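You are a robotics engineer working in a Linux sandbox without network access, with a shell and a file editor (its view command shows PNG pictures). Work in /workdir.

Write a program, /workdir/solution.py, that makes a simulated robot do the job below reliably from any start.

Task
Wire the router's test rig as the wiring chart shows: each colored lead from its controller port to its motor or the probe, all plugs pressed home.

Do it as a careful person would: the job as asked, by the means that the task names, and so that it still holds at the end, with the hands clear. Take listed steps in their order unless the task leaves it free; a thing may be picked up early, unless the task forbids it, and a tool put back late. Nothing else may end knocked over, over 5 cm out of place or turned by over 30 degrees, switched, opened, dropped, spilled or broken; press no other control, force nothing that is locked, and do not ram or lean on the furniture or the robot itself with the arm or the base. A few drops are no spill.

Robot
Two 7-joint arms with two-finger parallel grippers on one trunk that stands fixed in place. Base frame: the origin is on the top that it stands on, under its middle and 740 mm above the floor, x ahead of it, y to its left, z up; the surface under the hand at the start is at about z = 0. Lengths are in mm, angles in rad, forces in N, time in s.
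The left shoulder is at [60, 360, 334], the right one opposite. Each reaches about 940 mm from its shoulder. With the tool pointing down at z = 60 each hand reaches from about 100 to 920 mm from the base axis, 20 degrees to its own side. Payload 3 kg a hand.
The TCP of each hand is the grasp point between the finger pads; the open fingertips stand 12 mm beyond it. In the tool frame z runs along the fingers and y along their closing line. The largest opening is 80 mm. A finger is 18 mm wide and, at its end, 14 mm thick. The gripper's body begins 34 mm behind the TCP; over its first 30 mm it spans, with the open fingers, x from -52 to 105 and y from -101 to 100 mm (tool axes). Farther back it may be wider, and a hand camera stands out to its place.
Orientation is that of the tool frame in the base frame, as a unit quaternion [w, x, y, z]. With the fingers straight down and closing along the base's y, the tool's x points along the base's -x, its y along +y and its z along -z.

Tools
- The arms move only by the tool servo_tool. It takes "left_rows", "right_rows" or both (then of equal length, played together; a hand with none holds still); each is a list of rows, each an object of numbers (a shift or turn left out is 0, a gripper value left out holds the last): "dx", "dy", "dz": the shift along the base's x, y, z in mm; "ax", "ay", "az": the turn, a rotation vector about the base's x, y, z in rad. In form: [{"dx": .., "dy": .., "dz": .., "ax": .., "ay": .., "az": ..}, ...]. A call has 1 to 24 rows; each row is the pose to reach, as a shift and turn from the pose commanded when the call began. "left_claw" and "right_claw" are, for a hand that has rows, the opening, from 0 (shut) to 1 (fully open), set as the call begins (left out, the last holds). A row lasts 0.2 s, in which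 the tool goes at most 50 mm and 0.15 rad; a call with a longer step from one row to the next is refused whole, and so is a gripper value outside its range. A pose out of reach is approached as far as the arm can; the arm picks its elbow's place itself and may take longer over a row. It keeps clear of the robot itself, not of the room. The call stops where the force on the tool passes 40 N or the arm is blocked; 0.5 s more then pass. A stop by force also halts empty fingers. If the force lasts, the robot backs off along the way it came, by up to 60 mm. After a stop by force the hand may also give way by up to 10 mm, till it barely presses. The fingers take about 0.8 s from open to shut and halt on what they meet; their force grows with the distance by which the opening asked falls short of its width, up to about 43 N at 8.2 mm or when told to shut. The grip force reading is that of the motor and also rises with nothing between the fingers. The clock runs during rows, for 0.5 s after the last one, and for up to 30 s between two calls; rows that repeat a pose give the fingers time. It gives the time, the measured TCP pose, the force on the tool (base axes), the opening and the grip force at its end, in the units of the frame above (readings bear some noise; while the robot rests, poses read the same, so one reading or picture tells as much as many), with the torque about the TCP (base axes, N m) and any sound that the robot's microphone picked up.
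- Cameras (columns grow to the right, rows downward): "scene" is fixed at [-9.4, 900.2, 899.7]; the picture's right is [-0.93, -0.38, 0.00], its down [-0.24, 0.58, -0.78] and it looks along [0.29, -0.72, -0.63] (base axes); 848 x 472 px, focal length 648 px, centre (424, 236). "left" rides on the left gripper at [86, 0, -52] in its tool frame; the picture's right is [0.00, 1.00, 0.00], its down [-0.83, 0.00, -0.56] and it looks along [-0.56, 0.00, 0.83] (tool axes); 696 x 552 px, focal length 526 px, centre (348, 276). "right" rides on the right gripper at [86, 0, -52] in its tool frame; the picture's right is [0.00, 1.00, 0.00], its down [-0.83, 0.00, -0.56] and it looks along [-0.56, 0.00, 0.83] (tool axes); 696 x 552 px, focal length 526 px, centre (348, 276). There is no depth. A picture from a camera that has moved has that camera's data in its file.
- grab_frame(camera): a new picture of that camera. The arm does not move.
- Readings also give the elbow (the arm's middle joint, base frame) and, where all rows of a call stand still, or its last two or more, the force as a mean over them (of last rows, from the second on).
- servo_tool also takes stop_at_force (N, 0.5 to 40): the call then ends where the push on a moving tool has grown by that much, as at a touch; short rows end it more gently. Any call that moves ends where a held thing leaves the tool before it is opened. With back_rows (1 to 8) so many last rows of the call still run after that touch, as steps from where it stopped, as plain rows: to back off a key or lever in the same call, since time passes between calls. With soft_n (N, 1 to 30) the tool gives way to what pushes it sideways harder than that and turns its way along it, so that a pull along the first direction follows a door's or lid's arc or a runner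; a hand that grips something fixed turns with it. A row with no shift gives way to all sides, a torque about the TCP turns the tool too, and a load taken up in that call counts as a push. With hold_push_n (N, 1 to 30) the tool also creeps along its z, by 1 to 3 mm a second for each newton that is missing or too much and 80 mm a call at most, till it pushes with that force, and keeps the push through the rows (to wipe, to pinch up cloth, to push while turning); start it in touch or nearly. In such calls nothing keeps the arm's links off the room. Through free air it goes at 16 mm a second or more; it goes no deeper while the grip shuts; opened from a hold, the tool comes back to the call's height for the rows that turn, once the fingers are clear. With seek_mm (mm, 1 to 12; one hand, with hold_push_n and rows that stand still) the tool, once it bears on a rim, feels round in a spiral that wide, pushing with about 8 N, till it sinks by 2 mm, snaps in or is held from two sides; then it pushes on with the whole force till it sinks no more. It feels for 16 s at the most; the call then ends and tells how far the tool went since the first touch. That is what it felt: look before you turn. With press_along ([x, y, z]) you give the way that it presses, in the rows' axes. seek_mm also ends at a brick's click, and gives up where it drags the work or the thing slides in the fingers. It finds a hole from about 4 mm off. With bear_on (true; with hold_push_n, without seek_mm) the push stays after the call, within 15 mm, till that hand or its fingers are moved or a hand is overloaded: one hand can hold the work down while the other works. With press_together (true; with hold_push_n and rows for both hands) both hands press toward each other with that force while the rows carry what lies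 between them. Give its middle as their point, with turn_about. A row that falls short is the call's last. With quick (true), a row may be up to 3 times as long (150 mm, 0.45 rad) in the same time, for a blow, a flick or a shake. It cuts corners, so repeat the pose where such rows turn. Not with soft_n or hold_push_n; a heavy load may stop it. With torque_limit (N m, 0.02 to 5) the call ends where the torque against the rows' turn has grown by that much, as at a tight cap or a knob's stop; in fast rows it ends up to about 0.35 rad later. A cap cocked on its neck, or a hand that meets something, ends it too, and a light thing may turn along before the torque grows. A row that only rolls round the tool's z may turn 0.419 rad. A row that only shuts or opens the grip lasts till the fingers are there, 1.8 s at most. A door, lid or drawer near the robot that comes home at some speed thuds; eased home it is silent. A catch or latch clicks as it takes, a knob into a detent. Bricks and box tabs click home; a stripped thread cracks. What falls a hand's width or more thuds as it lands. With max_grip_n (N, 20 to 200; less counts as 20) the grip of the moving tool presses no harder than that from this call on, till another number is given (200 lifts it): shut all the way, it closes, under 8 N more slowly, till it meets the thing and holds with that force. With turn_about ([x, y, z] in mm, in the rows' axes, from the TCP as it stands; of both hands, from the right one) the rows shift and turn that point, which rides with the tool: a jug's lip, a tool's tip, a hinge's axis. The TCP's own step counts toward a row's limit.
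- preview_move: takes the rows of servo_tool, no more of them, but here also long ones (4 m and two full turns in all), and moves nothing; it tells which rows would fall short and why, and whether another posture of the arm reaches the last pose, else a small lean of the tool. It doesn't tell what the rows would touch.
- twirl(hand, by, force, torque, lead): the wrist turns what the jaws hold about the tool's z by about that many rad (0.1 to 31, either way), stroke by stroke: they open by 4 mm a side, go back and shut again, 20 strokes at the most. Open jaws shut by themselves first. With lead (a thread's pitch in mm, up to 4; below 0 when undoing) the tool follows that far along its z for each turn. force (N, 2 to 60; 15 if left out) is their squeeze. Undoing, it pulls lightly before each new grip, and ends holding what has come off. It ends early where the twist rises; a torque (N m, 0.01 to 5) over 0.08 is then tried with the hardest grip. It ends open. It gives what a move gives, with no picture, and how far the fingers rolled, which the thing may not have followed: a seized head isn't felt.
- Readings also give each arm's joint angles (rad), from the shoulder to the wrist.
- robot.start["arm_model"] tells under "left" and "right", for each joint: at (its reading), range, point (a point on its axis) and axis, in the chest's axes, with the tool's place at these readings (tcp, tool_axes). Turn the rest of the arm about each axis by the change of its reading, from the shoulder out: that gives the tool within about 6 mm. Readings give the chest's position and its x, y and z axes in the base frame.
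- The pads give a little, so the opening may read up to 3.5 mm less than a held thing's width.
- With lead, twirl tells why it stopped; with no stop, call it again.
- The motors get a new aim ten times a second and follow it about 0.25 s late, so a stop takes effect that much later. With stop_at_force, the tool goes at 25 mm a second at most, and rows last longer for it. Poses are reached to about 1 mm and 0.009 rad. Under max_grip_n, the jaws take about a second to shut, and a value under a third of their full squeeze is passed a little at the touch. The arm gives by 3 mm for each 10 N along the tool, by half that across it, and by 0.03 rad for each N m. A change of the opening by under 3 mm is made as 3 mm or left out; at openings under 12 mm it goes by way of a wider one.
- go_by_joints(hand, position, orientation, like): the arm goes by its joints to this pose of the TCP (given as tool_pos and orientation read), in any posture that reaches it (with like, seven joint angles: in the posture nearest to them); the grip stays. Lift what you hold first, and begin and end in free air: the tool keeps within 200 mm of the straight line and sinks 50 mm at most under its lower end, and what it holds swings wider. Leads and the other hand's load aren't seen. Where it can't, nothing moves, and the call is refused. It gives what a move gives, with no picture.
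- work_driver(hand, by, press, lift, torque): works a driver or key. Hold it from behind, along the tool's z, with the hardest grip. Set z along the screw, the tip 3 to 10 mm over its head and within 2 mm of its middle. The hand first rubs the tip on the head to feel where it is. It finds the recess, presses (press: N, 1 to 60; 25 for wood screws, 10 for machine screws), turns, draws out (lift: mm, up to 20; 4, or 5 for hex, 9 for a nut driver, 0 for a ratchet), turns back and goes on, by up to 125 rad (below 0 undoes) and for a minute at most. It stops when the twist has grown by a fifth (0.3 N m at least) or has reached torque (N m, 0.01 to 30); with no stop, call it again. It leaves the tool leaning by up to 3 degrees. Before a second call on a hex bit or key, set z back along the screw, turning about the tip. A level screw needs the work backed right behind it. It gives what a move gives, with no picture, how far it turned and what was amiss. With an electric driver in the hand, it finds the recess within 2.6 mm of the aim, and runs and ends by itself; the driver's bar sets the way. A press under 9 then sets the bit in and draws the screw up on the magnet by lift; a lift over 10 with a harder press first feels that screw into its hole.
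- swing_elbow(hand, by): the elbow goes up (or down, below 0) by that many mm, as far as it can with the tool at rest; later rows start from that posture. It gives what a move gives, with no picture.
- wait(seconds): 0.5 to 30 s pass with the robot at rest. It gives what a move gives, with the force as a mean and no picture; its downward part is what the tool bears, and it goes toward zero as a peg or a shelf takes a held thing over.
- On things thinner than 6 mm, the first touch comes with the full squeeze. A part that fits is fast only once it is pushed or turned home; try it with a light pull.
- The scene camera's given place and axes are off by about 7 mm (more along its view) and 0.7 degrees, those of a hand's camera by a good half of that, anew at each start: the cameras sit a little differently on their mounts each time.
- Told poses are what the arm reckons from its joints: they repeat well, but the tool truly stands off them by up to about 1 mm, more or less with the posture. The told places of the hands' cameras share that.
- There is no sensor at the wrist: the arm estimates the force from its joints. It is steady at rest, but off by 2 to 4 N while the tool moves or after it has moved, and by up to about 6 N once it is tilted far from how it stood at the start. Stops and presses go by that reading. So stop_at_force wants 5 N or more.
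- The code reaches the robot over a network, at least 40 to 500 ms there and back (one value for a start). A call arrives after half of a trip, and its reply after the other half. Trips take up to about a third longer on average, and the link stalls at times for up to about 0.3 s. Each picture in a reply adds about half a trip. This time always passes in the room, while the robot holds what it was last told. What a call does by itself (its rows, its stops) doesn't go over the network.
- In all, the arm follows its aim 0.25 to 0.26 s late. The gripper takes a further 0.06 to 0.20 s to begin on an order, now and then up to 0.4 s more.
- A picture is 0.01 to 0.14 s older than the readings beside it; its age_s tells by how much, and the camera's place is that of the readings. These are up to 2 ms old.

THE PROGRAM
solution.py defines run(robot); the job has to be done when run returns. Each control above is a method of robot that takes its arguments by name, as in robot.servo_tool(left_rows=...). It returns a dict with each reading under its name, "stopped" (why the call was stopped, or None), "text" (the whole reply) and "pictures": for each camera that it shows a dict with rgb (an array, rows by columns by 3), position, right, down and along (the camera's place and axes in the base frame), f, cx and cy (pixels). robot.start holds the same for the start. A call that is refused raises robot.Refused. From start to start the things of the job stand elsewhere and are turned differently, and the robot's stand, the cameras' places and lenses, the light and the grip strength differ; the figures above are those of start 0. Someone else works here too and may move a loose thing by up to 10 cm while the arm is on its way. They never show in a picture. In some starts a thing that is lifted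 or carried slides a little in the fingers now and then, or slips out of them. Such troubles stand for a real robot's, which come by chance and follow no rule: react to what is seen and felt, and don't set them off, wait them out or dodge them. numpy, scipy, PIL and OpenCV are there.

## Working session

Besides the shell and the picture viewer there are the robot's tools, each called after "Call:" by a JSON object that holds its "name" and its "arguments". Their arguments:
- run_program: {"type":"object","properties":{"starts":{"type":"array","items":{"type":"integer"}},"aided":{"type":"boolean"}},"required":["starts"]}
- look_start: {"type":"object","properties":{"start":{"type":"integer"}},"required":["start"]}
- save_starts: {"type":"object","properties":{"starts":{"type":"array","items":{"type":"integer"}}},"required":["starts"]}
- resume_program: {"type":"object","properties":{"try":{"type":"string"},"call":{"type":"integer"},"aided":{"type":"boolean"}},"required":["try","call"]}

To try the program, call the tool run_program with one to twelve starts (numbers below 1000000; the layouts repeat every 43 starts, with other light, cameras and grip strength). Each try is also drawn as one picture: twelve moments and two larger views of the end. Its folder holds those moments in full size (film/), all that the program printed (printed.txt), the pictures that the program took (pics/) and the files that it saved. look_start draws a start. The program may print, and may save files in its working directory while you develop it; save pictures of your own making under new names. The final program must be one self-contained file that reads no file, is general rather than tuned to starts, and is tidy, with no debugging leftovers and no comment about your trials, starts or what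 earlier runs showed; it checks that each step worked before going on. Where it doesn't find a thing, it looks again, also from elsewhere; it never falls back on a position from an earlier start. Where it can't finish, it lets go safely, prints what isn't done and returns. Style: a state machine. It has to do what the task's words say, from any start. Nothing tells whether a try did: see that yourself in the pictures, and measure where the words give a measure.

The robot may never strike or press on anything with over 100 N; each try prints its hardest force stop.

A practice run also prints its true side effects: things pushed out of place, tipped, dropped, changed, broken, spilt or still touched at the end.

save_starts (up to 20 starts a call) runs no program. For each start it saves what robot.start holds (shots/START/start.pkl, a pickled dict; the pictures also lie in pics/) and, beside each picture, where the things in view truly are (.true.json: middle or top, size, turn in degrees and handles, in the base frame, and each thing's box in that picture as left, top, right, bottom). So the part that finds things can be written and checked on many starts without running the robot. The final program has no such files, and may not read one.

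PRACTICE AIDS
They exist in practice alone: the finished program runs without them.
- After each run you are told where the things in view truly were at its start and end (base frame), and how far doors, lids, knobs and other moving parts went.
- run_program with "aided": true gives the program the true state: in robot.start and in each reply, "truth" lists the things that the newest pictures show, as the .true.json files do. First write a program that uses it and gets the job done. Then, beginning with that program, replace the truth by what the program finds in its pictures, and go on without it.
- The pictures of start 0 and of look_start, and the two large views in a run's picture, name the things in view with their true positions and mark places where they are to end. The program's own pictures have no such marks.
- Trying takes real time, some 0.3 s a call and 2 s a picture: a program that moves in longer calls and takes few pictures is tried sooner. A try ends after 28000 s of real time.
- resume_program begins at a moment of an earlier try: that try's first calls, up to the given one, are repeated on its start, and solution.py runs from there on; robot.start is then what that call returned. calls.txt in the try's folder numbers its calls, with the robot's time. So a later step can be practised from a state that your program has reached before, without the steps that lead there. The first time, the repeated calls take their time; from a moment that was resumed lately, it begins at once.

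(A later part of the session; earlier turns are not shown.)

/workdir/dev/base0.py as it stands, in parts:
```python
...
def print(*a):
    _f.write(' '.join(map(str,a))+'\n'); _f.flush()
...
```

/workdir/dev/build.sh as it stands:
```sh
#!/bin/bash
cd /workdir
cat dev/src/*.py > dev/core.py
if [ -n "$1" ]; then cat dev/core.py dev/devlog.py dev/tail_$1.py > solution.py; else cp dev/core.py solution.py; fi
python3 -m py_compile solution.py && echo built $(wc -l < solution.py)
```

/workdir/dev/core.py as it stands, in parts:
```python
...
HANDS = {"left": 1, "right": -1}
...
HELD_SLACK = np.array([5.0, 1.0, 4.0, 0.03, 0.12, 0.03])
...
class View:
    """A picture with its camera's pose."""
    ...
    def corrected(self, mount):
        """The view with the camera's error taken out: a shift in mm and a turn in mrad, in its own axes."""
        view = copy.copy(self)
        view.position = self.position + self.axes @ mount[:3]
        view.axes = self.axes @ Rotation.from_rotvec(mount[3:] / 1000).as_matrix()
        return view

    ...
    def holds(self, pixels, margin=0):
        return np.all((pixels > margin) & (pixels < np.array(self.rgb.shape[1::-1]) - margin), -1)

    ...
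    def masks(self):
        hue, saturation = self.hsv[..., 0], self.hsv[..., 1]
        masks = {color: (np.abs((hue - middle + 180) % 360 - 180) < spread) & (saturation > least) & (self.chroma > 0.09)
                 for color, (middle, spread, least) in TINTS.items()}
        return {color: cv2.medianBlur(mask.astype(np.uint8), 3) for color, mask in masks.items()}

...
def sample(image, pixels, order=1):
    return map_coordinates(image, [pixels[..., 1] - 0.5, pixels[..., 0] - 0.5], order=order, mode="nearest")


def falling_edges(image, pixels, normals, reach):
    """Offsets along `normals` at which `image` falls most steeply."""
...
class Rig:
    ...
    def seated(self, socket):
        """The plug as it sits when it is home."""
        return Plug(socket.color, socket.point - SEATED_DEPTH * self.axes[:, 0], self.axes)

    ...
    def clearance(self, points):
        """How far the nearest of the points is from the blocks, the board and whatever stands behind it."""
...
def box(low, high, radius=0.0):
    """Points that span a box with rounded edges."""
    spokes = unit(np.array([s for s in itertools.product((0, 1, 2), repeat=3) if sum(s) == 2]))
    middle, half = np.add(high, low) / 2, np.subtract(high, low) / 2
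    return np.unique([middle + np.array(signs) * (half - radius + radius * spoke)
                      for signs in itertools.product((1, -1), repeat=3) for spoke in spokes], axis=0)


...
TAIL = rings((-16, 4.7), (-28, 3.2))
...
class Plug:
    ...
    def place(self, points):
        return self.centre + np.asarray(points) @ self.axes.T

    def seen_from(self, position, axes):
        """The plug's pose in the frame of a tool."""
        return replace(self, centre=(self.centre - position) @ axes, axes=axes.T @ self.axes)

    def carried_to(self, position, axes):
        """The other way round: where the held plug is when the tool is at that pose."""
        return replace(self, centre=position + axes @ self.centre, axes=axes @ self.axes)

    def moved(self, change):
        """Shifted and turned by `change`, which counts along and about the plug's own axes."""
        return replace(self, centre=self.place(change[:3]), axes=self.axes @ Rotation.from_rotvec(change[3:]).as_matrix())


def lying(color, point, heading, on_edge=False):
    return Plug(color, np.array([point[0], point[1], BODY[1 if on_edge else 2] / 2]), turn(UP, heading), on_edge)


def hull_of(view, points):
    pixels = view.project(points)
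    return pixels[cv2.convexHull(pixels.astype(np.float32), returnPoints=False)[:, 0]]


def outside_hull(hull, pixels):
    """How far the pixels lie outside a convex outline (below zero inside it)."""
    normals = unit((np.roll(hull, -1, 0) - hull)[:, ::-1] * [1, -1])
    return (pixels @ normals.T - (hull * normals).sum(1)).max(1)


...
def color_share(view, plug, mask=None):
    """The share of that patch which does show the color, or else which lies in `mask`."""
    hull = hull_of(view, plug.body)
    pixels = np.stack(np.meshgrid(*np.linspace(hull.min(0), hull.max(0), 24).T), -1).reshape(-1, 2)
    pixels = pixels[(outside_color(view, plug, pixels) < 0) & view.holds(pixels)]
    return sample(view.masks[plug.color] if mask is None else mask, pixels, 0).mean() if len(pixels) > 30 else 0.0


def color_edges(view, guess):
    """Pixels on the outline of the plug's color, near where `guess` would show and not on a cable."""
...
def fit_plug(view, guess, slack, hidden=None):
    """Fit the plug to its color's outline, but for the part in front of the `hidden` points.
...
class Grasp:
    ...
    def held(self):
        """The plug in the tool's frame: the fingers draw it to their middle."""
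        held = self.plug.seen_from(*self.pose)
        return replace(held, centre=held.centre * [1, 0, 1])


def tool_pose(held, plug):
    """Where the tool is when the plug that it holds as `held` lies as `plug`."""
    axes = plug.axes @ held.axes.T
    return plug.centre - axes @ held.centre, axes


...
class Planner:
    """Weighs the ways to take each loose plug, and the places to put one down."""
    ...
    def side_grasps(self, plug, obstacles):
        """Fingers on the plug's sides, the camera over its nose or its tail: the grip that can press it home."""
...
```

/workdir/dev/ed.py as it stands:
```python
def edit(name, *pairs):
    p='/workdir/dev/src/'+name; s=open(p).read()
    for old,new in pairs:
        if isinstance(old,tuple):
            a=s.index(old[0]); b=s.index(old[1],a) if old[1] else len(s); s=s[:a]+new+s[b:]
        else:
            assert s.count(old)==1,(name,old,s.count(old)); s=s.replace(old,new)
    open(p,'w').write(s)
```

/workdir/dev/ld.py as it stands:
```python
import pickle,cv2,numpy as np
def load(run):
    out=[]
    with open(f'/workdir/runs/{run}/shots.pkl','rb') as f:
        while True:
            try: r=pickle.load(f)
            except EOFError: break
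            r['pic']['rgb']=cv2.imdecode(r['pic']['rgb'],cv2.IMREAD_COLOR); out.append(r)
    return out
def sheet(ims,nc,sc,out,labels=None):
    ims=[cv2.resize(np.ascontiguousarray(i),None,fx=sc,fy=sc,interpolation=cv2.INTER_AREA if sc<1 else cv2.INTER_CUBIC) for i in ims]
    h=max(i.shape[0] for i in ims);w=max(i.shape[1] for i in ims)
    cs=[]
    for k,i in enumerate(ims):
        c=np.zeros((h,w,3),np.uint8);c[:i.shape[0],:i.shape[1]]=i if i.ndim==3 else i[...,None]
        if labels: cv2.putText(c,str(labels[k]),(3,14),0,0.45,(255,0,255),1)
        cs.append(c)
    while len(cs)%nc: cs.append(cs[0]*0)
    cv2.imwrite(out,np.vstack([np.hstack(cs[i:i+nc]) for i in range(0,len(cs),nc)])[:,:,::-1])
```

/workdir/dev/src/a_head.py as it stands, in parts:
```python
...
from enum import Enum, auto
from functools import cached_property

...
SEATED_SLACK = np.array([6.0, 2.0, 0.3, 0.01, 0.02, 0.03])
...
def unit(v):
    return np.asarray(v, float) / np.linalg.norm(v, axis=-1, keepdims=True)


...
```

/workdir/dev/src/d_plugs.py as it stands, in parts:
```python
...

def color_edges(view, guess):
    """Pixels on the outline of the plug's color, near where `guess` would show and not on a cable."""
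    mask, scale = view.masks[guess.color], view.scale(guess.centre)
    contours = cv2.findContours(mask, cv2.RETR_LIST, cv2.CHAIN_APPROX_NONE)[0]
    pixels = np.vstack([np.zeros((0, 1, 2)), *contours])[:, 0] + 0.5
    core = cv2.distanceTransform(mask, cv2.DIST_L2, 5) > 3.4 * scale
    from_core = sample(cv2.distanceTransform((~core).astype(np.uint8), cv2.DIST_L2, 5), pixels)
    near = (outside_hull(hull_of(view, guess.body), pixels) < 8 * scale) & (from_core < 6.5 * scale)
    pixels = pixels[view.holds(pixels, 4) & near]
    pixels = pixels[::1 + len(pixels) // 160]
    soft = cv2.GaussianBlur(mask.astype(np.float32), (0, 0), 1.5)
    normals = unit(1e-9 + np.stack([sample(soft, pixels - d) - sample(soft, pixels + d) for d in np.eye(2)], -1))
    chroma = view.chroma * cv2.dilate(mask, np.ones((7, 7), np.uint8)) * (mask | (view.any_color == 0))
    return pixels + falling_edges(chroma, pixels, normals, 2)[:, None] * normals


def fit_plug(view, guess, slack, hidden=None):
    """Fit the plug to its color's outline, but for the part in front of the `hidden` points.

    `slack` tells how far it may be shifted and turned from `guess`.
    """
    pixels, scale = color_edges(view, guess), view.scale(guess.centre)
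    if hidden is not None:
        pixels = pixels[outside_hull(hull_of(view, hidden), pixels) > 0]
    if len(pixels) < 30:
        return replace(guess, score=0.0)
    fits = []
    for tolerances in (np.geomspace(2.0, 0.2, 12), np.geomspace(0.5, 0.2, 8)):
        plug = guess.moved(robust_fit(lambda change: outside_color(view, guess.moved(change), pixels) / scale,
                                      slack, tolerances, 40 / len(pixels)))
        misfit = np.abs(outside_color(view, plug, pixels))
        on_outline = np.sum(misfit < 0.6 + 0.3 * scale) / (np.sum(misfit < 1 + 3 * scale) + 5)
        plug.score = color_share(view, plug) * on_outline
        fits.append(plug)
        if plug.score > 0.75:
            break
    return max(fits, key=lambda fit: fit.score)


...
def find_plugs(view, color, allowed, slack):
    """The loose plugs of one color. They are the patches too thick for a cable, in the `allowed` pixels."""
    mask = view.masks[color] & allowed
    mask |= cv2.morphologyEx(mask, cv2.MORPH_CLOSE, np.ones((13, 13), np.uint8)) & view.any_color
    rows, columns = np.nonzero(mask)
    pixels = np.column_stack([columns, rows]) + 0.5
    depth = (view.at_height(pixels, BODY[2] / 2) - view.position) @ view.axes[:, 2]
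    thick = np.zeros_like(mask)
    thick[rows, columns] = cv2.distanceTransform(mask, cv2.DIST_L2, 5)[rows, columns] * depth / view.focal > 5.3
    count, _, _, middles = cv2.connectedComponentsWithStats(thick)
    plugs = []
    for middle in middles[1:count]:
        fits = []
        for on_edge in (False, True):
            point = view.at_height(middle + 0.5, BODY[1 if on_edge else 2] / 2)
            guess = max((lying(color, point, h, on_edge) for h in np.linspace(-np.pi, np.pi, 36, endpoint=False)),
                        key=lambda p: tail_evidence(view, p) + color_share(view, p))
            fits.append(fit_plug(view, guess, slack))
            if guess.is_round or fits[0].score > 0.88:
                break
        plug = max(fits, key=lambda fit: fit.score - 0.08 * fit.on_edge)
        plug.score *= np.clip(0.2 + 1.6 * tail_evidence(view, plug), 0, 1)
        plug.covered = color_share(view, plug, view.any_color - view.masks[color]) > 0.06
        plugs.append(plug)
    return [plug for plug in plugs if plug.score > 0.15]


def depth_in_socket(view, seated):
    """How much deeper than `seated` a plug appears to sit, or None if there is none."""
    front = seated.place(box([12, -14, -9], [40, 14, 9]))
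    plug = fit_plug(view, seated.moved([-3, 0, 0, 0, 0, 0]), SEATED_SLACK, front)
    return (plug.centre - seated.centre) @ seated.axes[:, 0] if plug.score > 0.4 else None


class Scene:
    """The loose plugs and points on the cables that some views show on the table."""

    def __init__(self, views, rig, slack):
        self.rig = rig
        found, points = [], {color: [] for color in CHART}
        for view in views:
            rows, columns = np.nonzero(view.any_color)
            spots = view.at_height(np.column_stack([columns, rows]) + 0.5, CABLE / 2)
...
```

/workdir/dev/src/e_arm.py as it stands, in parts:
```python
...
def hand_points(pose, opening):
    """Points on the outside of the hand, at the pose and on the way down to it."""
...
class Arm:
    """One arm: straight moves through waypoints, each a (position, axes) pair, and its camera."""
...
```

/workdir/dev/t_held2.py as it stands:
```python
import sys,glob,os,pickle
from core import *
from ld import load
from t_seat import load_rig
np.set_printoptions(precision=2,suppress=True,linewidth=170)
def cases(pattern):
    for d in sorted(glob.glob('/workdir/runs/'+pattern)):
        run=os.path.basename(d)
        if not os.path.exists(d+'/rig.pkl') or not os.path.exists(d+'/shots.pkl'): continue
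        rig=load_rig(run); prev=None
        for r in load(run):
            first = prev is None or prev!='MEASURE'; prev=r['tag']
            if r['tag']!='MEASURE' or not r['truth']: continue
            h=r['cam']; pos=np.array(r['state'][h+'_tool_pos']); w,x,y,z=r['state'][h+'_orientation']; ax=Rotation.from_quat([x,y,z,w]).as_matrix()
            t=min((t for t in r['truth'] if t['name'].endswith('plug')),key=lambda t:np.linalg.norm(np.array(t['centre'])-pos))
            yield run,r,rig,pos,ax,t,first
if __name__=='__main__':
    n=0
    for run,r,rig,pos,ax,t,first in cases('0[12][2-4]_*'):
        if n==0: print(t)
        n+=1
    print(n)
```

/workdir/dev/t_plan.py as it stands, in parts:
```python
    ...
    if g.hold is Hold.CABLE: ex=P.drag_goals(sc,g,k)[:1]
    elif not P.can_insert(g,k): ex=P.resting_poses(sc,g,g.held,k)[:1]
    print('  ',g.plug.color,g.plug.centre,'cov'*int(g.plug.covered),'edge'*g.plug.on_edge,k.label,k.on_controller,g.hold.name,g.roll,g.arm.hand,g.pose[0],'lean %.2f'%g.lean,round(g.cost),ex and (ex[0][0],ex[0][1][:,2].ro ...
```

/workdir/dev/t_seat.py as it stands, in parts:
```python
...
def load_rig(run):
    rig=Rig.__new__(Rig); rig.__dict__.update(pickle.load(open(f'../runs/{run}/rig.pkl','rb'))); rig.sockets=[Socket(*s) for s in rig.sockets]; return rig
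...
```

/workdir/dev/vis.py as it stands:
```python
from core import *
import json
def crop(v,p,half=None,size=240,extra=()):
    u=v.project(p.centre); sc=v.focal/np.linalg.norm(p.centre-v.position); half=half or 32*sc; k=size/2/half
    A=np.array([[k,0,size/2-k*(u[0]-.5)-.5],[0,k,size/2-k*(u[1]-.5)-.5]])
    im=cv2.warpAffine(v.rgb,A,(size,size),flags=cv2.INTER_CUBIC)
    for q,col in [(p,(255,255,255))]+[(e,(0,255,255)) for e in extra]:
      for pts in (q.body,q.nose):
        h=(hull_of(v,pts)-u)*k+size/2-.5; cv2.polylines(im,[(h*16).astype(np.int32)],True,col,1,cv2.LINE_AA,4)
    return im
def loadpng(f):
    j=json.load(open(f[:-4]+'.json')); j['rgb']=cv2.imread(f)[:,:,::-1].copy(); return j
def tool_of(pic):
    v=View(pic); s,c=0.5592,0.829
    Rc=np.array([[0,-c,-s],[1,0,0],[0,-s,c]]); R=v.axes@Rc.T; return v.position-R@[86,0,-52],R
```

```bash
cd /workdir/dev; sed -i 's/P.can_insert(g,k)/P.insertion(g,k)/; s/g.roll,g.arm.hand/g.roll,"back"*int(g.held.axes[0,0]<-.5),g.arm.hand/' t_plan.py; for r in 022_start0 022_start34; do n=$(python3 -c "
from ld import *
print([r['n'] for r in load('$r') if r['tag']=='SURVEY'][0])"); python3 t_plan.py $r $n | cut -c1-190; done
python3 - <<'E'
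from t_seat import *
rig=load_rig('022_start0')
class Rb: pass
rb=Rb(); rb.start=pickle.load(open('../shots/0/start.pkl','rb')); arms=[Arm(rb,h) for h in HANDS]
for a in arms: a.rig=rig
P=Planner(arms,rig)
for s in rig.sockets: s.filled=True
for s in rig.sockets[2:5]:
    s.filled=False
    for g in P.side_grasps(lying(s.color,(300,100),0.5),np.zeros((0,3)))[:4]:
        p=tool_pose(g.held,rig.seated(s)); print(s.name,g.held.axes[0,0].round(1),p[0],rig.clearance(hand_points(p,32)).round(1),end=' | ')
    s.filled=True; print()
E
```

```text
scene 2.0 [] [0, 0, 0, 0, 0, 0, 0, 0]
choices 3.0 85
   red [332.6 127.4   7.5]   X True SIDES 0  left [332.5 124.4  16. ] lean 0.20 3  0.0s
   green [ 283.5 -404.8    7.5]   Y True SIDES 0 back left [ 283.2 -401.8   16. ] lean -0.20 12  0.0s
   yellow [248.7 247.6   7.5]   PROBE True SIDES 0 back right [249.6 244.8  16. ] lean -0.20 20  0.0s
   blue [ 386.7 -358.5    7.5]   Z True ENDS 0  right [ 394.2 -358.    22.6] lean 0.28 33 (array([ 357.9, -360.4,   22.6]), array([-0.3,  0.1, -1. ])) 2.0s
   blue [454.5 249.7   7.5]   Z False ENDS 0  right [447.1 249.4  22.6] lean 0.28 41 (array([343.8, 246.9,  22.6]), array([ 0.3,  0.1, -1. ])) 3.9s
   red [ 442.  -448.5    7.5]   X False ENDS 0  right [ 434.6 -447.5   22.6] lean 0.28 51 (array([ 367.6, -546.2,   22.6]), array([ 0.3, -0.1, -1. ])) 2.2s
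   yellow [ 181.8 -342.2    6.9]   PROBE False CABLE 0 back left [ 228.7 -210.7   13.5] lean 0.00 72 (array([219.7, -30.7,  20. ]), array([ 0.,  0., -1.])) 1.4s
   green [224.2 204.6   7.5]   Y False SIDES 0 back right [224.4 201.6  19.5] lean -0.20 18  0.0s
scene 1.4 [] [0, 0, 0, 0, 0, 0, 0, 0]
choices 2.9 98
   green [ 249.7 -250.2    7.5]   Y True SIDES 0 back left [ 249.2 -247.2   16. ] lean -0.20 11  0.0s
   yellow [372.  437.9   7.5]   PROBE True SIDES 0  left [371.6 434.9  16. ] lean 0.20 19  0.0s
   blue [ 398.8 -356.     7.5]   Z True ENDS 0  right [ 403.8 -355.    23.5] lean 0.13 36 (array([ 380.5, -506.1,   23.5]), array([-0.1,  0. , -1. ])) 0.9s
   red [454.4 178.5   8. ]   X True ENDS 0  right [447.  178.8  23.1] lean 0.28 41 (array([250. , 148.4,  22.6]), array([ 0.2,  0.2, -1. ])) 2.0s
   yellow [ 272.  -176.2    7.5]   PROBE False SIDES 0 back left [ 272.6 -173.2   19.5] lean -0.20 19  0.0s
   blue [411.  258.1   7.5]   Z False ENDS 0  right [403.6 258.6  22.6] lean 0.28 35 (array([261.8, 203.1,  22.6]), array([ 0.2,  0.2, -1. ])) 1.8s
   green [165.5 363.1   5.3]   Y False CABLE 0 back right [185.1 185.2  13.5] lean 0.00 76 (array([252.4, -24.8,  20. ]), array([ 0.,  0., -1.])) 1.0s
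   red [ 342.5 -426.9    7.5]   X False SIDES 0  right [ 342.6 -424.    16. ] lean 0.20 33  0.0s
the controller's PROBE port 1.0 [ 454.9 -107.4   54.4] 3.8 | the controller's PROBE port 1.0 [ 454.9 -107.4   57.9] 7.0 | the controller's PROBE port -1.0 [ 454.9 -107.4   54.4] 3.8 | the controller's PROBE port -1.0 [ 454.9 -107.4   57.9] 7.0 | 
the controller's Z port 1.0 [454.8 -55.6  54.4] 3.7 | the controller's Z port 1.0 [454.8 -55.6  57.9] 7.0 | the controller's Z port -1.0 [454.8 -55.6  54.4] 3.7 | the controller's Z port -1.0 [454.8 -55.6  57.9] 7.0 | 
the controller's Y port 1.0 [454.7  -3.9  54.4] 3.7 | the controller's Y port 1.0 [454.7  -3.9  57.9] 7.0 | the controller's Y port -1.0 [454.7  -3.9  54.4] 3.7 | the controller's Y port -1.0 [454.7  -3.9  57.9] 7.0 | 
```

Call:
{"name": "run_program", "arguments": {"starts": [0,22,34,2,4,8,10,12], "aided": true}}

```text
start 0: the program ran to its end; ended at 954 s after 603 calls; force stops 0; side effects: none; picture: runs/023_start0/film.png
truly, at the start (base frame, mm): green lead middle [246.0, -100.0, 3.0]; green plug middle [225.0, 205.0, 8.0], turned 5.0 degrees; yellow lead middle [260.0, -52.0, 4.0]; yellow plug middle [249.0, 248.0, 7.0], turned 14.0 degrees; red lead middle [407.0, -161.0, 4.0]; red plug middle [332.0, 123.0, 8.0], turned -3.0 degrees; red plug middle [441.0, -448.0, 8.0], turned 163.0 degrees; blue lead middle [415.0, -55.0, 3.0]; blue plug middle [454.0, 250.0, 8.0], turned -6.0 degrees; blue plug middle [387.0, -359.0, 8.0], turned -176.0 degrees; wiring chart middle [718.0, -137.0, 133.0], turned -88.0 degrees; calculator middle [680.0, 530.0, 10.0], turned -102.0 degrees
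truly, at the end (base frame, mm): green lead middle [314.0, 156.0, 21.0]; green plug middle [458.0, 305.0, 46.0], turned -90.0 degrees; green plug middle [458.0, -4.0, 46.0], turned -90.0 degrees; yellow lead middle [310.0, -139.0, 21.0]; yellow plug middle [458.0, -108.0, 46.0], turned -91.0 degrees; yellow plug middle [458.0, -240.0, 46.0], turned -90.0 degrees; red lead middle [338.0, -158.0, 19.0]; red plug middle [458.0, 48.0, 46.0], turned -89.0 degrees; red plug middle [458.0, -365.0, 47.0], turned -91.0 degrees; blue lead middle [311.0, 61.0, 19.0]; blue plug middle [458.0, 180.0, 46.0], turned -91.0 degrees; blue plug middle [458.0, -56.0, 46.0], turned -89.0 degrees
 rS+ ySbx!MEAS@73 ySbx!MEAS@107 gSx+ ySx+ bE bSbx!MEAS@221 bSbx+ rE rS+ bE bR-1!WITH@363 bSbx!MEAS@382 bSbx!MEAS@416 bSx+ gEx gSx+ yCx ySbx!MEAS@562 ySx+ | t=953.1 real 1486

start 22: the program ran to its end; ended at 1028 s after 661 calls; force stops 0; side effects: none; picture: runs/023_start22/film.png
truly, at the start (base frame, mm): green lead middle [281.0, -144.0, 3.0]; green plug middle [258.0, 163.0, 8.0], turned 4.0 degrees; green plug middle [304.0, -451.0, 8.0], turned -176.0 degrees; yellow lead middle [407.0, 13.0, 5.0]; yellow plug middle [346.0, 313.0, 7.0], turned 9.0 degrees; yellow plug middle [452.0, -290.0, 7.0], turned -178.0 degrees; red lead middle [414.0, -73.0, 5.0]; red plug middle [459.0, 230.0, 8.0], turned -6.0 degrees; red plug middle [363.0, -373.0, 8.0], turned 177.0 degrees; blue lead middle [420.0, -67.0, 3.0]; blue plug middle [400.0, 239.0, 8.0], turned 1.0 degrees; blue plug middle [423.0, -373.0, 8.0], turned 174.0 degrees; wiring chart middle [721.0, -68.0, 133.0], turned -93.0 degrees
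truly, at the end (base frame, mm): green lead middle [314.0, 162.0, 20.0]; green plug middle [458.0, 305.0, 46.0], turned -90.0 degrees; green plug middle [458.0, -4.0, 46.0], turned -91.0 degrees; yellow lead middle [375.0, 257.0, 6.0]; yellow plug middle [374.0, 540.0, 8.0], turned -23.0 degrees; yellow plug middle [447.0, -37.0, 8.0], turned -166.0 degrees; red lead middle [347.0, -151.0, 15.0]; red plug middle [458.0, 48.0, 46.0], turned -91.0 degrees; red plug middle [458.0, -365.0, 46.0], turned -91.0 degrees; blue lead middle [344.0, 70.0, 12.0]; blue plug middle [458.0, 180.0, 46.0], turned -90.0 degrees; blue plug middle [290.0, -64.0, 8.0], turned -158.0 degrees
Not done: the yellow lead is not plugged into the probe.
Not done: the yellow lead is not plugged into the controller's PROBE port.
Not done: the blue lead is not plugged into the controller's Z port.
 ySbx!MEAS@42 ySbx!MEAS@77 ySbx!MEAS@112 ySbx!GRAS@137 rEx rSbx+ ySbx!MEAS@221 gE ?@269 gS+ bE bSbx!MEAS@337 rE bE bR1!WITH@412 rS+ bExe!WITH@447 bE bEx ?@504 gSx+ ?@538 bCx bS+ yE ?@621 bCx ?@650 yCx!WITH@659 yCx | t=1027.7 real 1787

start 34: the program ran to its end; ended at 883 s after 568 calls; force stops 0; side effects: none; picture: runs/023_start34/film.png
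truly, at the start (base frame, mm): green lead middle [208.0, 56.0, 3.0]; green plug middle [169.0, 362.0, 8.0], turned 7.0 degrees; green plug middle [247.0, -249.0, 8.0], turned -173.0 degrees; yellow lead middle [323.0, 132.0, 3.0]; yellow plug middle [373.0, 436.0, 7.0], turned -9.0 degrees; yellow plug middle [274.0, -172.0, 7.0], turned 171.0 degrees; red lead middle [397.0, -125.0, 3.0]; red plug middle [455.0, 177.0, 8.0], turned -10.0 degrees; red plug middle [341.0, -426.0, 8.0], turned 176.0 degrees; blue lead middle [390.0, -50.0, 4.0]; blue plug middle [413.0, 257.0, 8.0], turned -5.0 degrees; blue plug middle [397.0, -355.0, 8.0], turned -169.0 degrees; wiring chart middle [720.0, 54.0, 133.0], turned -93.0 degrees; insulating tape middle [690.0, -610.0, 10.0], turned -90.0 degrees
truly, at the end (base frame, mm): green lead middle [326.0, 111.0, 24.0]; green plug middle [458.0, 305.0, 47.0], turned -90.0 degrees; green plug middle [458.0, -4.0, 46.0], turned -89.0 degrees; yellow lead middle [318.0, -122.0, 21.0]; yellow plug middle [458.0, -108.0, 46.0], turned -91.0 degrees; yellow plug middle [458.0, -240.0, 46.0], turned -90.0 degrees; red lead middle [341.0, -155.0, 19.0]; red plug middle [458.0, 48.0, 46.0], turned -90.0 degrees; red plug middle [458.0, -365.0, 46.0], turned -90.0 degrees; blue lead middle [310.0, 55.0, 19.0]; blue plug middle [458.0, 180.0, 46.0], turned -90.0 degrees; blue plug middle [458.0, -56.0, 46.0], turned -89.0 degrees
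 gSbx!MEAS@42 gSx+ ?@86 yS+ ?@116 bE ?@145 bR1!WITH@155 bS+ ?@185 rEx ?@213 rSbx!MEAS@232 ?@251 rSbx-@274!MEAS@280 ?@300 rSbx!MEAS@319 ?@338 rE ?@373 rSx+ ?@403 ySx+ ?@433 rS+ ?@462 bCx ?@488 bSx+ ?@518 gCx gSx+ | t=882.5 real 1510

start 2: the program ran to its end; ended at 638 s after 385 calls; force stops 0; side effects: none; picture: runs/023_start2/film.png
truly, at the start (base frame, mm): green lead middle [226.0, -105.0, 3.0]; green plug middle [215.0, 203.0, 8.0], turned 2.0 degrees; green plug middle [238.0, -413.0, 8.0], turned -178.0 degrees; yellow lead middle [315.0, 52.0, 3.0]; yellow plug middle [347.0, 358.0, 7.0], turned -6.0 degrees; yellow plug middle [284.0, -254.0, 7.0], turned 174.0 degrees; red lead middle [342.0, -158.0, 3.0]; red plug middle [355.0, 150.0, 8.0], turned -2.0 degrees; red plug middle [331.0, -466.0, 8.0], turned 178.0 degrees; blue lead middle [451.0, 35.0, 3.0]; blue plug middle [468.0, 342.0, 8.0], turned -3.0 degrees; blue plug middle [435.0, -273.0, 8.0], turned 177.0 degrees; wiring chart middle [725.0, -82.0, 133.0], turned -92.0 degrees
truly, at the end (base frame, mm): green lead middle [315.0, 115.0, 22.0]; green plug middle [458.0, 255.0, 46.0], turned -90.0 degrees; green plug middle [458.0, -54.0, 47.0], turned -90.0 degrees; yellow lead middle [312.0, -184.0, 21.0]; yellow plug middle [458.0, -157.0, 46.0], turned -92.0 degrees; yellow plug middle [458.0, -290.0, 46.0], turned -90.0 degrees; red lead middle [339.0, -208.0, 19.0]; red plug middle [458.0, -2.0, 46.0], turned -89.0 degrees; red plug middle [458.0, -415.0, 46.0], turned -90.0 degrees; blue lead middle [310.0, 28.0, 17.0]; blue plug middle [458.0, 130.0, 46.0], turned -91.0 degrees; blue plug middle [458.0, -105.0, 46.0], turned -91.0 degrees
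 rS+ ySbx!MEAS@76 ySbx!MEAS@112 bEx bSbx+ bS+ ySx+ ySx+ rS+ gSx+ gCx gR-1!WITH@359 gSx+ | t=637.4 real 996

start 4: the program ran to its end; ended at 1244 s after 744 calls; force stops 0; side effects: none; picture: runs/023_start4/film.png
truly, at the start (base frame, mm): green lead middle [223.0, -55.0, 3.0]; green plug middle [247.0, 252.0, 8.0], turned -4.0 degrees; green plug middle [200.0, -363.0, 8.0], turned 176.0 degrees; yellow lead middle [393.0, -39.0, 3.0]; yellow plug middle [354.0, 264.0, 7.0], turned 7.0 degrees; yellow plug middle [443.0, -341.0, 7.0], turned -172.0 degrees; red lead middle [419.0, -109.0, 4.0]; red plug middle [412.0, 194.0, 8.0], turned -7.0 degrees; red plug middle [400.0, -412.0, 8.0], turned 170.0 degrees; blue lead middle [430.0, 19.0, 4.0]; blue plug middle [458.0, 324.0, 8.0], turned -6.0 degrees; blue plug middle [387.0, -284.0, 8.0], turned 174.0 degrees; wiring chart middle [719.0, -30.0, 133.0], turned -93.0 degrees
truly, at the end (base frame, mm): green lead middle [250.0, 130.0, 10.0]; green plug middle [240.0, 396.0, 8.0], turned -20.0 degrees; green plug middle [458.0, -4.0, 46.0], turned -91.0 degrees; yellow lead middle [352.0, -90.0, 40.0]; yellow plug middle [458.0, -108.0, 46.0], turned -90.0 degrees; yellow plug middle [458.0, -240.0, 46.0], turned 90.0 degrees; red lead middle [348.0, -149.0, 18.0]; red plug middle [458.0, 48.0, 46.0], turned -90.0 degrees; red plug middle [458.0, -365.0, 46.0], turned -90.0 degrees; blue lead middle [341.0, -83.0, 5.0]; blue plug middle [427.0, 209.0, 8.0], turned -25.0 degrees; blue plug middle [326.0, -388.0, 8.0], turned 179.0 degrees
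Not done: the blue lead is not plugged into the controller's Z port.
Not done: the blue lead is not plugged into the Z motor.
Not done: the green lead is not plugged into the Y motor.
 ySbx!MEAS@42 ySbx!MEAS@76 ySbx!MEAS@111 ySbx!MEAS@146 ySbx!MEAS@181 bE bSbx!MEAS@241 bSbx!MEAS@275 rEx rSbx+ yE ?@389 gCx ?@418 yE gR1!WITH@454 gSbx!MEAS@473 gSbx!MEAS@507 gSbx!MEAS@542 gSx+ yS+ bE bR1!WITH@656 yS+ rE rS+ rS | t=1243.1 real 1991

start 8: the program ran to its end; ended at 1261 s after 708 calls; force stops 0; side effects: none; picture: runs/023_start8/film.png
truly, at the start (base frame, mm): green lead middle [220.0, -86.0, 3.0]; green plug middle [151.0, 214.0, 8.0], turned 13.0 degrees; green plug middle [289.0, -386.0, 8.0], turned -167.0 degrees; yellow lead middle [374.0, 54.0, 4.0]; yellow plug middle [428.0, 356.0, 7.0], turned -7.0 degrees; yellow plug middle [317.0, -248.0, 7.0], turned 169.0 degrees; red lead middle [405.0, 52.0, 4.0]; red plug middle [345.0, 354.0, 8.0], turned 15.0 degrees; red plug middle [450.0, -250.0, 8.0], turned -170.0 degrees; blue lead middle [393.0, -33.0, 3.0]; blue plug middle [336.0, 268.0, 8.0], turned 9.0 degrees; blue plug middle [440.0, -336.0, 8.0], turned -172.0 degrees; wiring chart middle [721.0, -45.0, 133.0], turned -94.0 degrees
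truly, at the end (base frame, mm): green lead middle [319.0, 125.0, 20.0]; green plug middle [458.0, 305.0, 46.0], turned -90.0 degrees; green plug middle [458.0, -4.0, 46.0], turned -90.0 degrees; yellow lead middle [323.0, -120.0, 21.0]; yellow plug middle [458.0, -108.0, 46.0], turned -91.0 degrees; yellow plug middle [458.0, -240.0, 46.0], turned -90.0 degrees; red lead middle [339.0, -157.0, 19.0]; red plug middle [458.0, 48.0, 46.0], turned -89.0 degrees; red plug middle [458.0, -365.0, 46.0], turned -90.0 degrees; blue lead middle [313.0, 42.0, 19.0]; blue plug middle [458.0, 180.0, 46.0], turned -90.0 degrees; blue plug middle [458.0, -56.0, 46.0], turned -89.0 degrees
 gSx+ rSbx+ ?@87 bE!WITH@95 yE ySbx!MEAS@137 yE ySbx!MEAS@203 ySx+ bSbx!MEAS@270 bE!GRAS@295 ?@308 bEx bR1!WITH@343 bSbx!MEAS@362 bSbx!MEAS@397 ?@416 bSbx!MEAS@435 bSx+ rS+ ?y@510 bS+ ?y@545 yCx ?@571 ySx+ ?@604 gCx gSx!CARR@641 gSx!CARR@669 gS+ | t=1259.5 real 1982

start 10: the program ran to its end; ended at 1190 s after 781 calls; force stops 0; side effects: none; picture: runs/023_start10/film.png
truly, at the start (base frame, mm): green lead middle [204.0, -76.0, 3.0]; green plug middle [203.0, 231.0, 8.0], turned 0.0 degrees; green plug middle [205.0, -385.0, 8.0], turned -180.0 degrees; yellow lead middle [429.0, -32.0, 4.0]; yellow plug middle [462.0, 274.0, 7.0], turned 1.0 degrees; yellow plug middle [397.0, -338.0, 7.0], turned 173.0 degrees; red lead middle [447.0, 74.0, 3.0]; red plug middle [427.0, 380.0, 8.0], turned 1.0 degrees; red plug middle [456.0, -232.0, 8.0], turned -177.0 degrees; blue lead middle [372.0, -100.0, 3.0]; blue plug middle [436.0, 201.0, 12.0], turned -14.0 degrees; blue plug middle [312.0, -403.0, 8.0], turned 168.0 degrees; wiring chart middle [716.0,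 84.0, 133.0], turned -91.0 degrees; calculator middle [680.0, 530.0, 10.0], turned -102.0 degrees
truly, at the end (base frame, mm): green lead middle [241.0, 109.0, 10.0]; green plug middle [171.0, 378.0, 8.0], turned 8.0 degrees; green plug middle [458.0, -5.0, 46.0], turned -88.0 degrees; yellow lead middle [345.0, -118.0, 19.0]; yellow plug middle [457.0, -108.0, 47.0], turned -88.0 degrees; yellow plug middle [364.0, -337.0, 7.0], turned -164.0 degrees; red lead middle [341.0, 44.0, 18.0]; red plug middle [458.0, 48.0, 46.0], turned -89.0 degrees; red plug middle [300.0, -38.0, 9.0], turned -52.0 degrees; blue lead middle [343.0, 69.0, 13.0]; blue plug middle [314.0, 351.0, 8.0], turned 12.0 degrees; blue plug middle [458.0, -57.0, 46.0], turned -88.0 degrees
Not done: the red lead is not plugged into the X motor.
Not done: the yellow lead is not plugged into the probe.
Not done: the blue lead is not plugged into the Z motor.
Not done: the green lead is not plugged into the Y motor.
 rE ?@61 rS+ yEx gCx bEx bE ?@188 rE ?@215 bSbx!MEAS@234 ?@253 ySbx!MEAS@272 ?@291 bSbx!MEAS@310 ?@329 gSbx!MEAS@348 gSx+ ySbx!MEAS@407 bSx+ ySbx!MEAS@468 ySx+ ySbx!MEAS@530 ySbx!MEAS@563 ySbx!MEAS@597 ySbx!MEAS@631 ySbx!MEAS@665 ?@685 bE ?@714 yEx ?@743 bSbx!MEAS@762 ?@781 bSbx | t=1189.5 real 2049

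start 12: the program ran to its end; ended at 1244 s after 709 calls; force stops 0; side effects: none; picture: runs/023_start12/film.png
truly, at the start (base frame, mm): green lead middle [266.0, -92.0, 4.0]; green plug middle [259.0, 211.0, 8.0], turned -1.0 degrees; green plug middle [273.0, -395.0, 8.0], turned 173.0 degrees; yellow lead middle [259.0, -113.0, 4.0]; yellow plug middle [303.0, 192.0, 8.0], turned 174.0 degrees; yellow plug middle [185.0, -411.0, 8.0], turned -17.0 degrees; red lead middle [427.0, -100.0, 3.0]; red plug middle [418.0, 207.0, 8.0], turned -2.0 degrees; red plug middle [441.0, -407.0, 8.0], turned -178.0 degrees; blue lead middle [430.0, 5.0, 7.0]; blue plug middle [448.0, 305.0, 8.0], turned 14.0 degrees; blue plug middle [380.0, -292.0, 8.0], turned -178.0 degrees; wiring chart middle [719.0, -46.0, 133.0], turned -92.0 degrees
truly, at the end (base frame, mm): green lead middle [231.0, 143.0, 14.0]; green plug middle [212.0, 392.0, 8.0], turned -36.0 degrees; green plug middle [458.0, -4.0, 46.0], turned -91.0 degrees; yellow lead middle [319.0, 172.0, 26.0]; yellow plug middle [262.0, 21.0, 15.0], turned -134.0 degrees; yellow plug middle [221.0, 70.0, 8.0], turned -20.0 degrees; red lead middle [343.0, -153.0, 18.0]; red plug middle [458.0, 48.0, 46.0], turned -90.0 degrees; red plug middle [458.0, -365.0, 46.0], turned -90.0 degrees; blue lead middle [315.0, 90.0, 23.0]; blue plug middle [458.0, 180.0, 46.0], turned -91.0 degrees; blue plug middle [458.0, -56.0, 46.0], turned -90.0 degrees
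Not done: the yellow lead is not plugged into the probe.
Not done: the yellow lead is not plugged into the controller's PROBE port.
Not done: the green lead is not plugged into the Y motor.
 ySbx!MEAS@42 ySbx!MEAS@75 ySbx!MEAS@109 ySbx!MEAS@144 bE bSbx+ rEx rS+ gCx gSbx!MEAS@317 gSbx!MEAS@351 gE gSx+ bC ?@462 bSx+ yE yS-@532!INSE@540-@540 bR-1!WITH@572 bS+ rE rS+ yC yCx!GRAS@681 yCx!GRAS@700 yCx | t=1243.6 real 2139
```

```bash
cd /workdir/dev; cat vis.py | head -30; python3 - <<'E'
from t_held2 import *
from ld import sheet
ims=[];lab=[]
for run,r,rig,pos,ax,t,first in cases('023_start[48]'):
    if not first or ax[0,0]>0: continue
    ims.append(r['pic']['rgb'][250:,150:550]); lab.append(f"{run[4:]} {r['n']} {t['centre']} t{t['tilt']} z{pos[2]:.0f}")
sheet(ims[::2][:9],3,1,'g.png',lab[::2][:9])
E
```

```text
from core import *
import json
def crop(v,p,half=None,size=240,extra=()):
    u=v.project(p.centre); sc=v.focal/np.linalg.norm(p.centre-v.position); half=half or 32*sc; k=size/2/half
    A=np.array([[k,0,size/2-k*(u[0]-.5)-.5],[0,k,size/2-k*(u[1]-.5)-.5]])
    im=cv2.warpAffine(v.rgb,A,(size,size),flags=cv2.INTER_CUBIC)
    for q,col in [(p,(255,255,255))]+[(e,(0,255,255)) for e in extra]:
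      for pts in (q.body,q.nose):
        h=(hull_of(v,pts)-u)*k+size/2-.5; cv2.polylines(im,[(h*16).astype(np.int32)],True,col,1,cv2.LINE_AA,4)
    return im
def loadpng(f):
    j=json.load(open(f[:-4]+'.json')); j['rgb']=cv2.imread(f)[:,:,::-1].copy(); return j
def tool_of(pic):
    v=View(pic); s,c=0.5592,0.829
    Rc=np.array([[0,-c,-s],[1,0,0],[0,-s,c]]); R=v.axes@Rc.T; return v.position-R@[86,0,-52],R
```

View /workdir/dev/g.png

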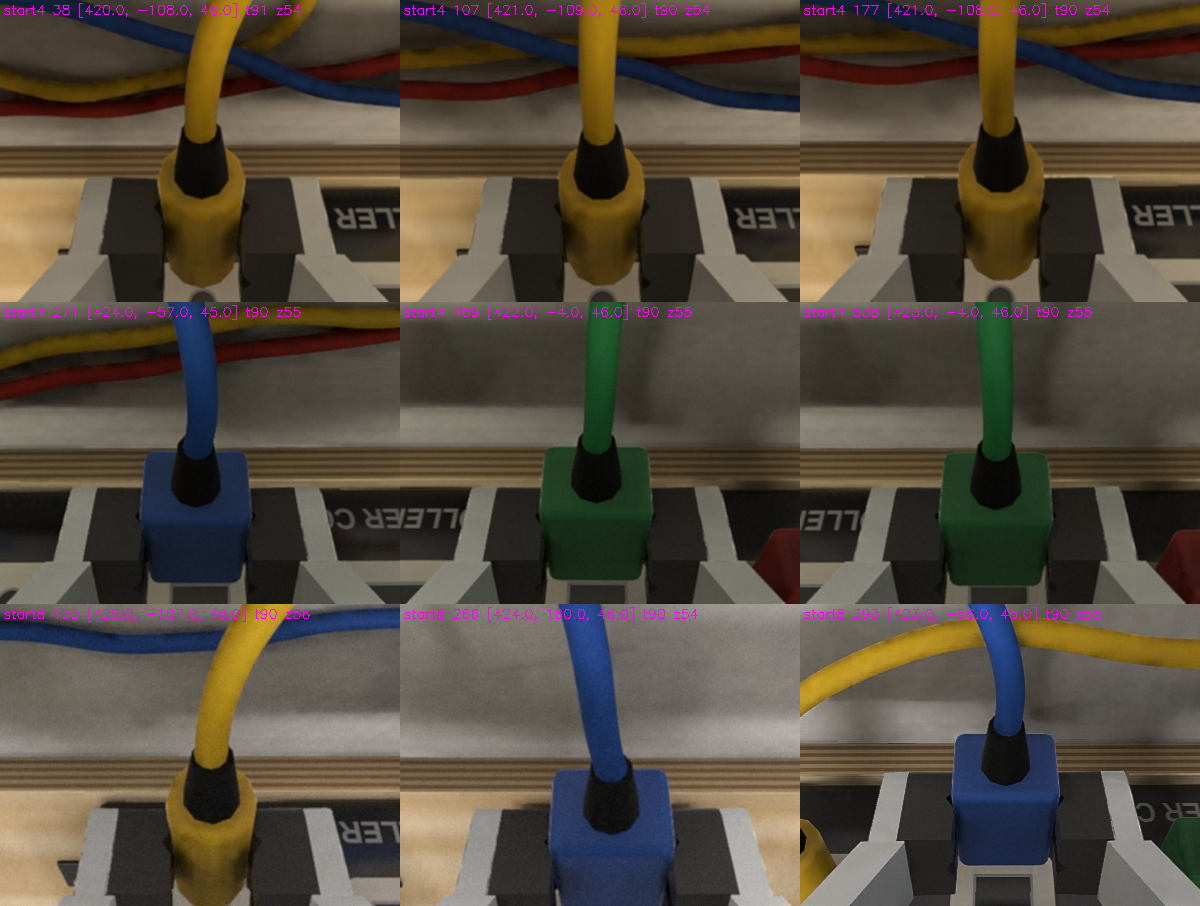

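```bash
cd /workdir/dev; cat > t_held3.py <<'E'
from t_held2 import *
from ld import sheet
from vis import crop
import core
def priors(pattern):
    for run,r,rig,pos,ax,t,first in cases(pattern):
        if not first: continue
        color=t['name'].split()[0]; s=min((s for s in rig.sockets if s.color==color),key=lambda s:abs(s.point[1]-pos[1]))
        gap=25 if run>='023' else 45
        g=rig.seated(s).moved([-gap-9,0,0,0,0,0]); h=g.seen_from(pos,ax); h.centre[1]=0
        yield run,r,View(r['pic']).corrected(rig.mounts[r['cam']]),pos,ax,t,h
if __name__=='__main__':
    ims=[];lab=[]
    for run,r,v,pos,ax,t,h in priors('023_start[48]'):
        if ax[0,0]>0: continue
        g=h.carried_to(pos,ax); pads=pos+box([-10,-20,-8],[10,20,13])@ax.T
        p=fit_plug(v,g,HELD_SLACK,pads); px=color_edges(v,g); keep=outside_hull(hull_of(v,pads),px)>0
        v2=copy.copy(v); v2.rgb=v.rgb.copy(); v2.rgb[v.masks[g.color]>0]//=2
        for q,k in zip(px,keep): cv2.circle(v2.rgb,tuple(q.astype(int).tolist()),1,(255,0,255) if k else (0,255,0),-1)
        cv2.polylines(v2.rgb,[hull_of(v,p.place(TAIL)).astype(np.int32)],True,(255,0,0),1)
        ims.append(crop(v2,p,size=300,extra=[g])); lab.append('%s s%.2f sh%.2f n%d'%(r['n'],p.score,color_share(v,p),keep.sum()))
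    sheet(ims[::2][:8],4,1,'g.png',lab[::2][:8])
E
python3 t_held3.py
```

```text
(no output)
```

View /workdir/dev/g.png

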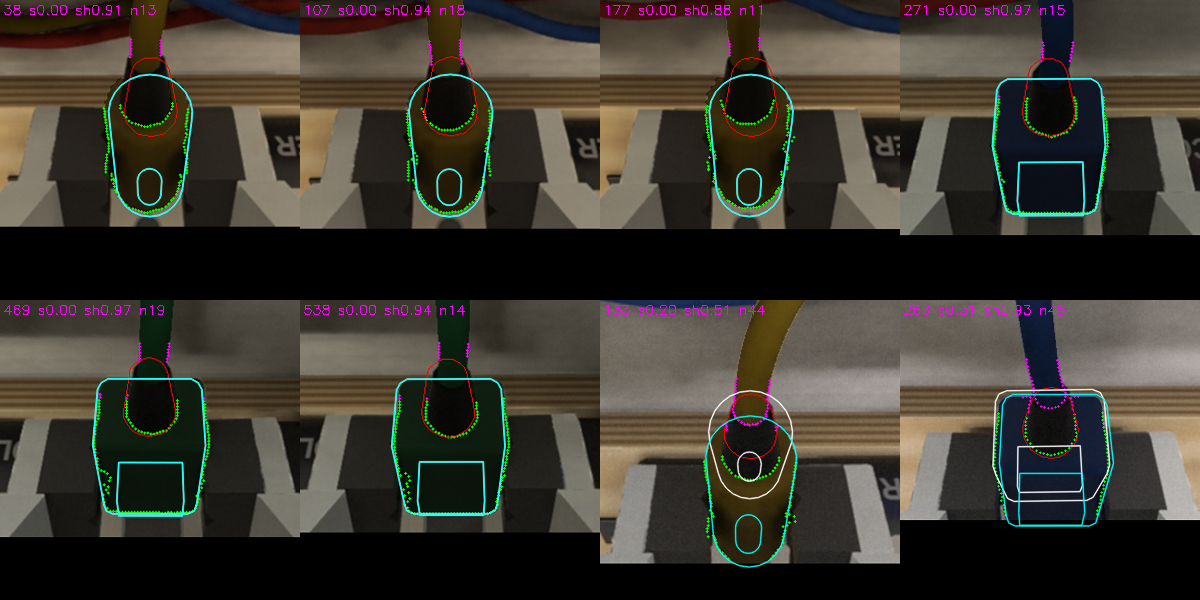

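```bash
cd /workdir/dev; python3 - <<'E'
from ed import edit
edit('d_plugs.py',
(("def color_edges(view, guess):","    if len(pixels) < 30:\n        return replace(guess"),'''def color_edges(view, guess, wanted):
    """Pixels on the outline of the plug's color, near where `guess` would show and `wanted` holds."""
    mask = view.masks[guess.color]
    contours = cv2.findContours(mask, cv2.RETR_LIST, cv2.CHAIN_APPROX_NONE)[0]
    pixels = np.vstack([np.zeros((0, 1, 2)), *contours])[:, 0] + 0.5
    near = outside_hull(hull_of(view, guess.body), pixels) < 8 * view.scale(guess.centre)
    pixels = pixels[view.holds(pixels, 4) & near & wanted(pixels)]
    pixels = pixels[::1 + len(pixels) // 160]
    soft = cv2.GaussianBlur(mask.astype(np.float32), (0, 0), 1.5)
    normals = unit(1e-9 + np.stack([sample(soft, pixels - d) - sample(soft, pixels + d) for d in np.eye(2)], -1))
    chroma = view.chroma * cv2.dilate(mask, np.ones((7, 7), np.uint8)) * (mask | (view.any_color == 0))
    return pixels + falling_edges(chroma, pixels, normals, 2)[:, None] * normals


def is_bulky(view, plug, pixels):
    """Whether the pixels lie at a patch of the plug's color that is too thick for a cable."""
    scale = view.scale(plug.centre)
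    core = cv2.distanceTransform(view.masks[plug.color], cv2.DIST_L2, 5) > 3.4 * scale
    return sample(cv2.distanceTransform((~core).astype(np.uint8), cv2.DIST_L2, 5), pixels) < 6.5 * scale


def is_beside(view, points, pixels):
    return outside_hull(hull_of(view, points), pixels) > 0


def fit_plug(view, guess, slack, wanted):
    """Fit the plug to the `wanted` part of its color's outline; `slack` tells how far it may be from `guess`."""
    pixels, scale = color_edges(view, guess, wanted), view.scale(guess.centre)
'''),
("fits.append(fit_plug(view, guess, slack))","fits.append(fit_plug(view, guess, slack, partial(is_bulky, view, guess)))"),
("""    plug = fit_plug(view, seated.moved([-3, 0, 0, 0, 0, 0]), SEATED_SLACK, front)
""","""    plug = fit_plug(view, seated.moved([-3, 0, 0, 0, 0, 0]), SEATED_SLACK,
                    lambda pixels: is_bulky(view, seated, pixels) & is_beside(view, front, pixels))
"""),
("class Scene:",'''def fit_held(view, expected):
    """The plug as it is seen between the fingers."""
    cable = expected.place(box([-60, -6, -3], [-25, 6, 6]))
    return fit_plug(view, expected, HELD_SLACK, partial(is_beside, view, cable))


class Scene:'''))
edit('a_head.py',("import cached_property","import cached_property, partial"))
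E
./build.sh log; cat > t_held4.py <<'E'
from t_held3 import *
import collections
rng=np.random.default_rng(0); S=collections.defaultdict(list)
for run,r,v,pos,ax,t,h in priors('02[23]_start*'):
    g=h.carried_to(pos,ax); back=h.axes[0,0]<0
    if np.linalg.norm(g.centre-t['centre'])>6: continue
    p=fit_held(v,g); near=[-16 if back else 16,0,0]
    d=np.linalg.norm(p.place(near)-g.place(near))
    ch=np.array([rng.uniform(-4,4),0,rng.uniform(-4,4),0,rng.uniform(-.2,.2),0]); q=fit_held(v,g.moved(ch))
    tip=[26,0,0]; tc=np.array(t['centre'])+[1,0,0]
    S[back,g.is_round].append([p.score,color_share(v,g),d,p.pitch,*(p.centre-tc),*(g.centre-tc),q.score,q.pitch,(q.place(tip)-g.place(tip))[2],(g.moved(ch).place(tip)-g.place(tip))[2]])
print('score share moved pitch | fit-truth xyz | prior-truth xyz | pert: score pitch tipz (unfitted tipz)')
for k,a in S.items():
    a=np.array(a); print('back,round',k,len(a))
    for nm,f in (('mean',np.mean),('sd',np.std),('min',np.min),('max',np.max)): print('  %4s'%nm,f(a,axis=0))
E
python3 t_held4.py
```

```text
built 1554
score share moved pitch | fit-truth xyz | prior-truth xyz | pert: score pitch tipz (unfitted tipz)
back,round (np.False_, False) 51
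  mean [ 0.88  0.97  1.09 -0.    0.13 -0.03 -0.22 -0.09 -0.02  0.41  0.88 -0.   -0.56  0.12]
    sd [0.05 0.02 0.54 0.03 0.57 0.56 0.59 0.82 0.38 0.66 0.05 0.03 0.87 4.2 ]
   min [ 0.76  0.9   0.2  -0.08 -1.43 -0.81 -1.69 -1.46 -0.84 -1.29  0.76 -0.09 -3.31 -8.27]
   max [0.97 1.   3.19 0.05 1.21 1.74 1.16 1.73 0.86 1.95 0.97 0.05 1.45 7.81]
back,round (np.False_, True) 18
  mean [ 0.68  0.89  1.42 -0.01 -0.84  0.05 -1.72 -0.95 -0.12 -0.51  0.68 -0.03 -0.52 -0.55]
    sd [0.07 0.04 0.62 0.06 0.72 0.48 0.81 0.95 0.31 0.75 0.07 0.06 0.78 2.89]
   min [ 0.55  0.83  0.22 -0.08 -2.47 -1.1  -3.04 -3.67 -0.76 -2.05  0.54 -0.17 -2.36 -5.57]
   max [0.86 0.95 2.56 0.16 0.25 1.07 0.07 0.33 0.36 0.88 0.85 0.15 0.85 5.17]
back,round (np.True_, True) 28
  mean [ 0.77  0.93  1.86 -0.01  0.86 -0.01 -0.43  1.25 -0.01 -0.03  0.75 -0.   -0.34 -0.03]
    sd [0.07 0.04 0.89 0.01 1.69 0.59 0.55 0.73 0.43 0.42 0.1  0.04 1.   4.4 ]
   min [ 0.63  0.85  0.52 -0.04 -2.9  -1.09 -1.32 -0.23 -0.81 -1.13  0.33 -0.1  -1.79 -7.26]
   max [0.91 0.98 3.92 0.03 3.34 1.38 0.88 2.77 0.77 0.95 0.9  0.09 3.67 8.01]
back,round (np.True_, False) 28
  mean [ 0.93  0.96  0.99 -0.   -0.8   0.07  0.24 -0.34  0.09  0.4   0.93  0.   -0.22  0.85]
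    sd [0.03 0.03 0.53 0.01 0.7  0.64 0.47 0.84 0.42 0.62 0.03 0.01 0.65 3.68]
   min [ 0.88  0.85  0.31 -0.04 -2.33 -1.49 -0.58 -2.19 -0.71 -1.13  0.87 -0.04 -2.8  -5.38]
   max [0.97 0.99 2.69 0.04 0.38 1.42 1.15 1.41 1.13 1.92 0.97 0.04 1.02 8.76]
```

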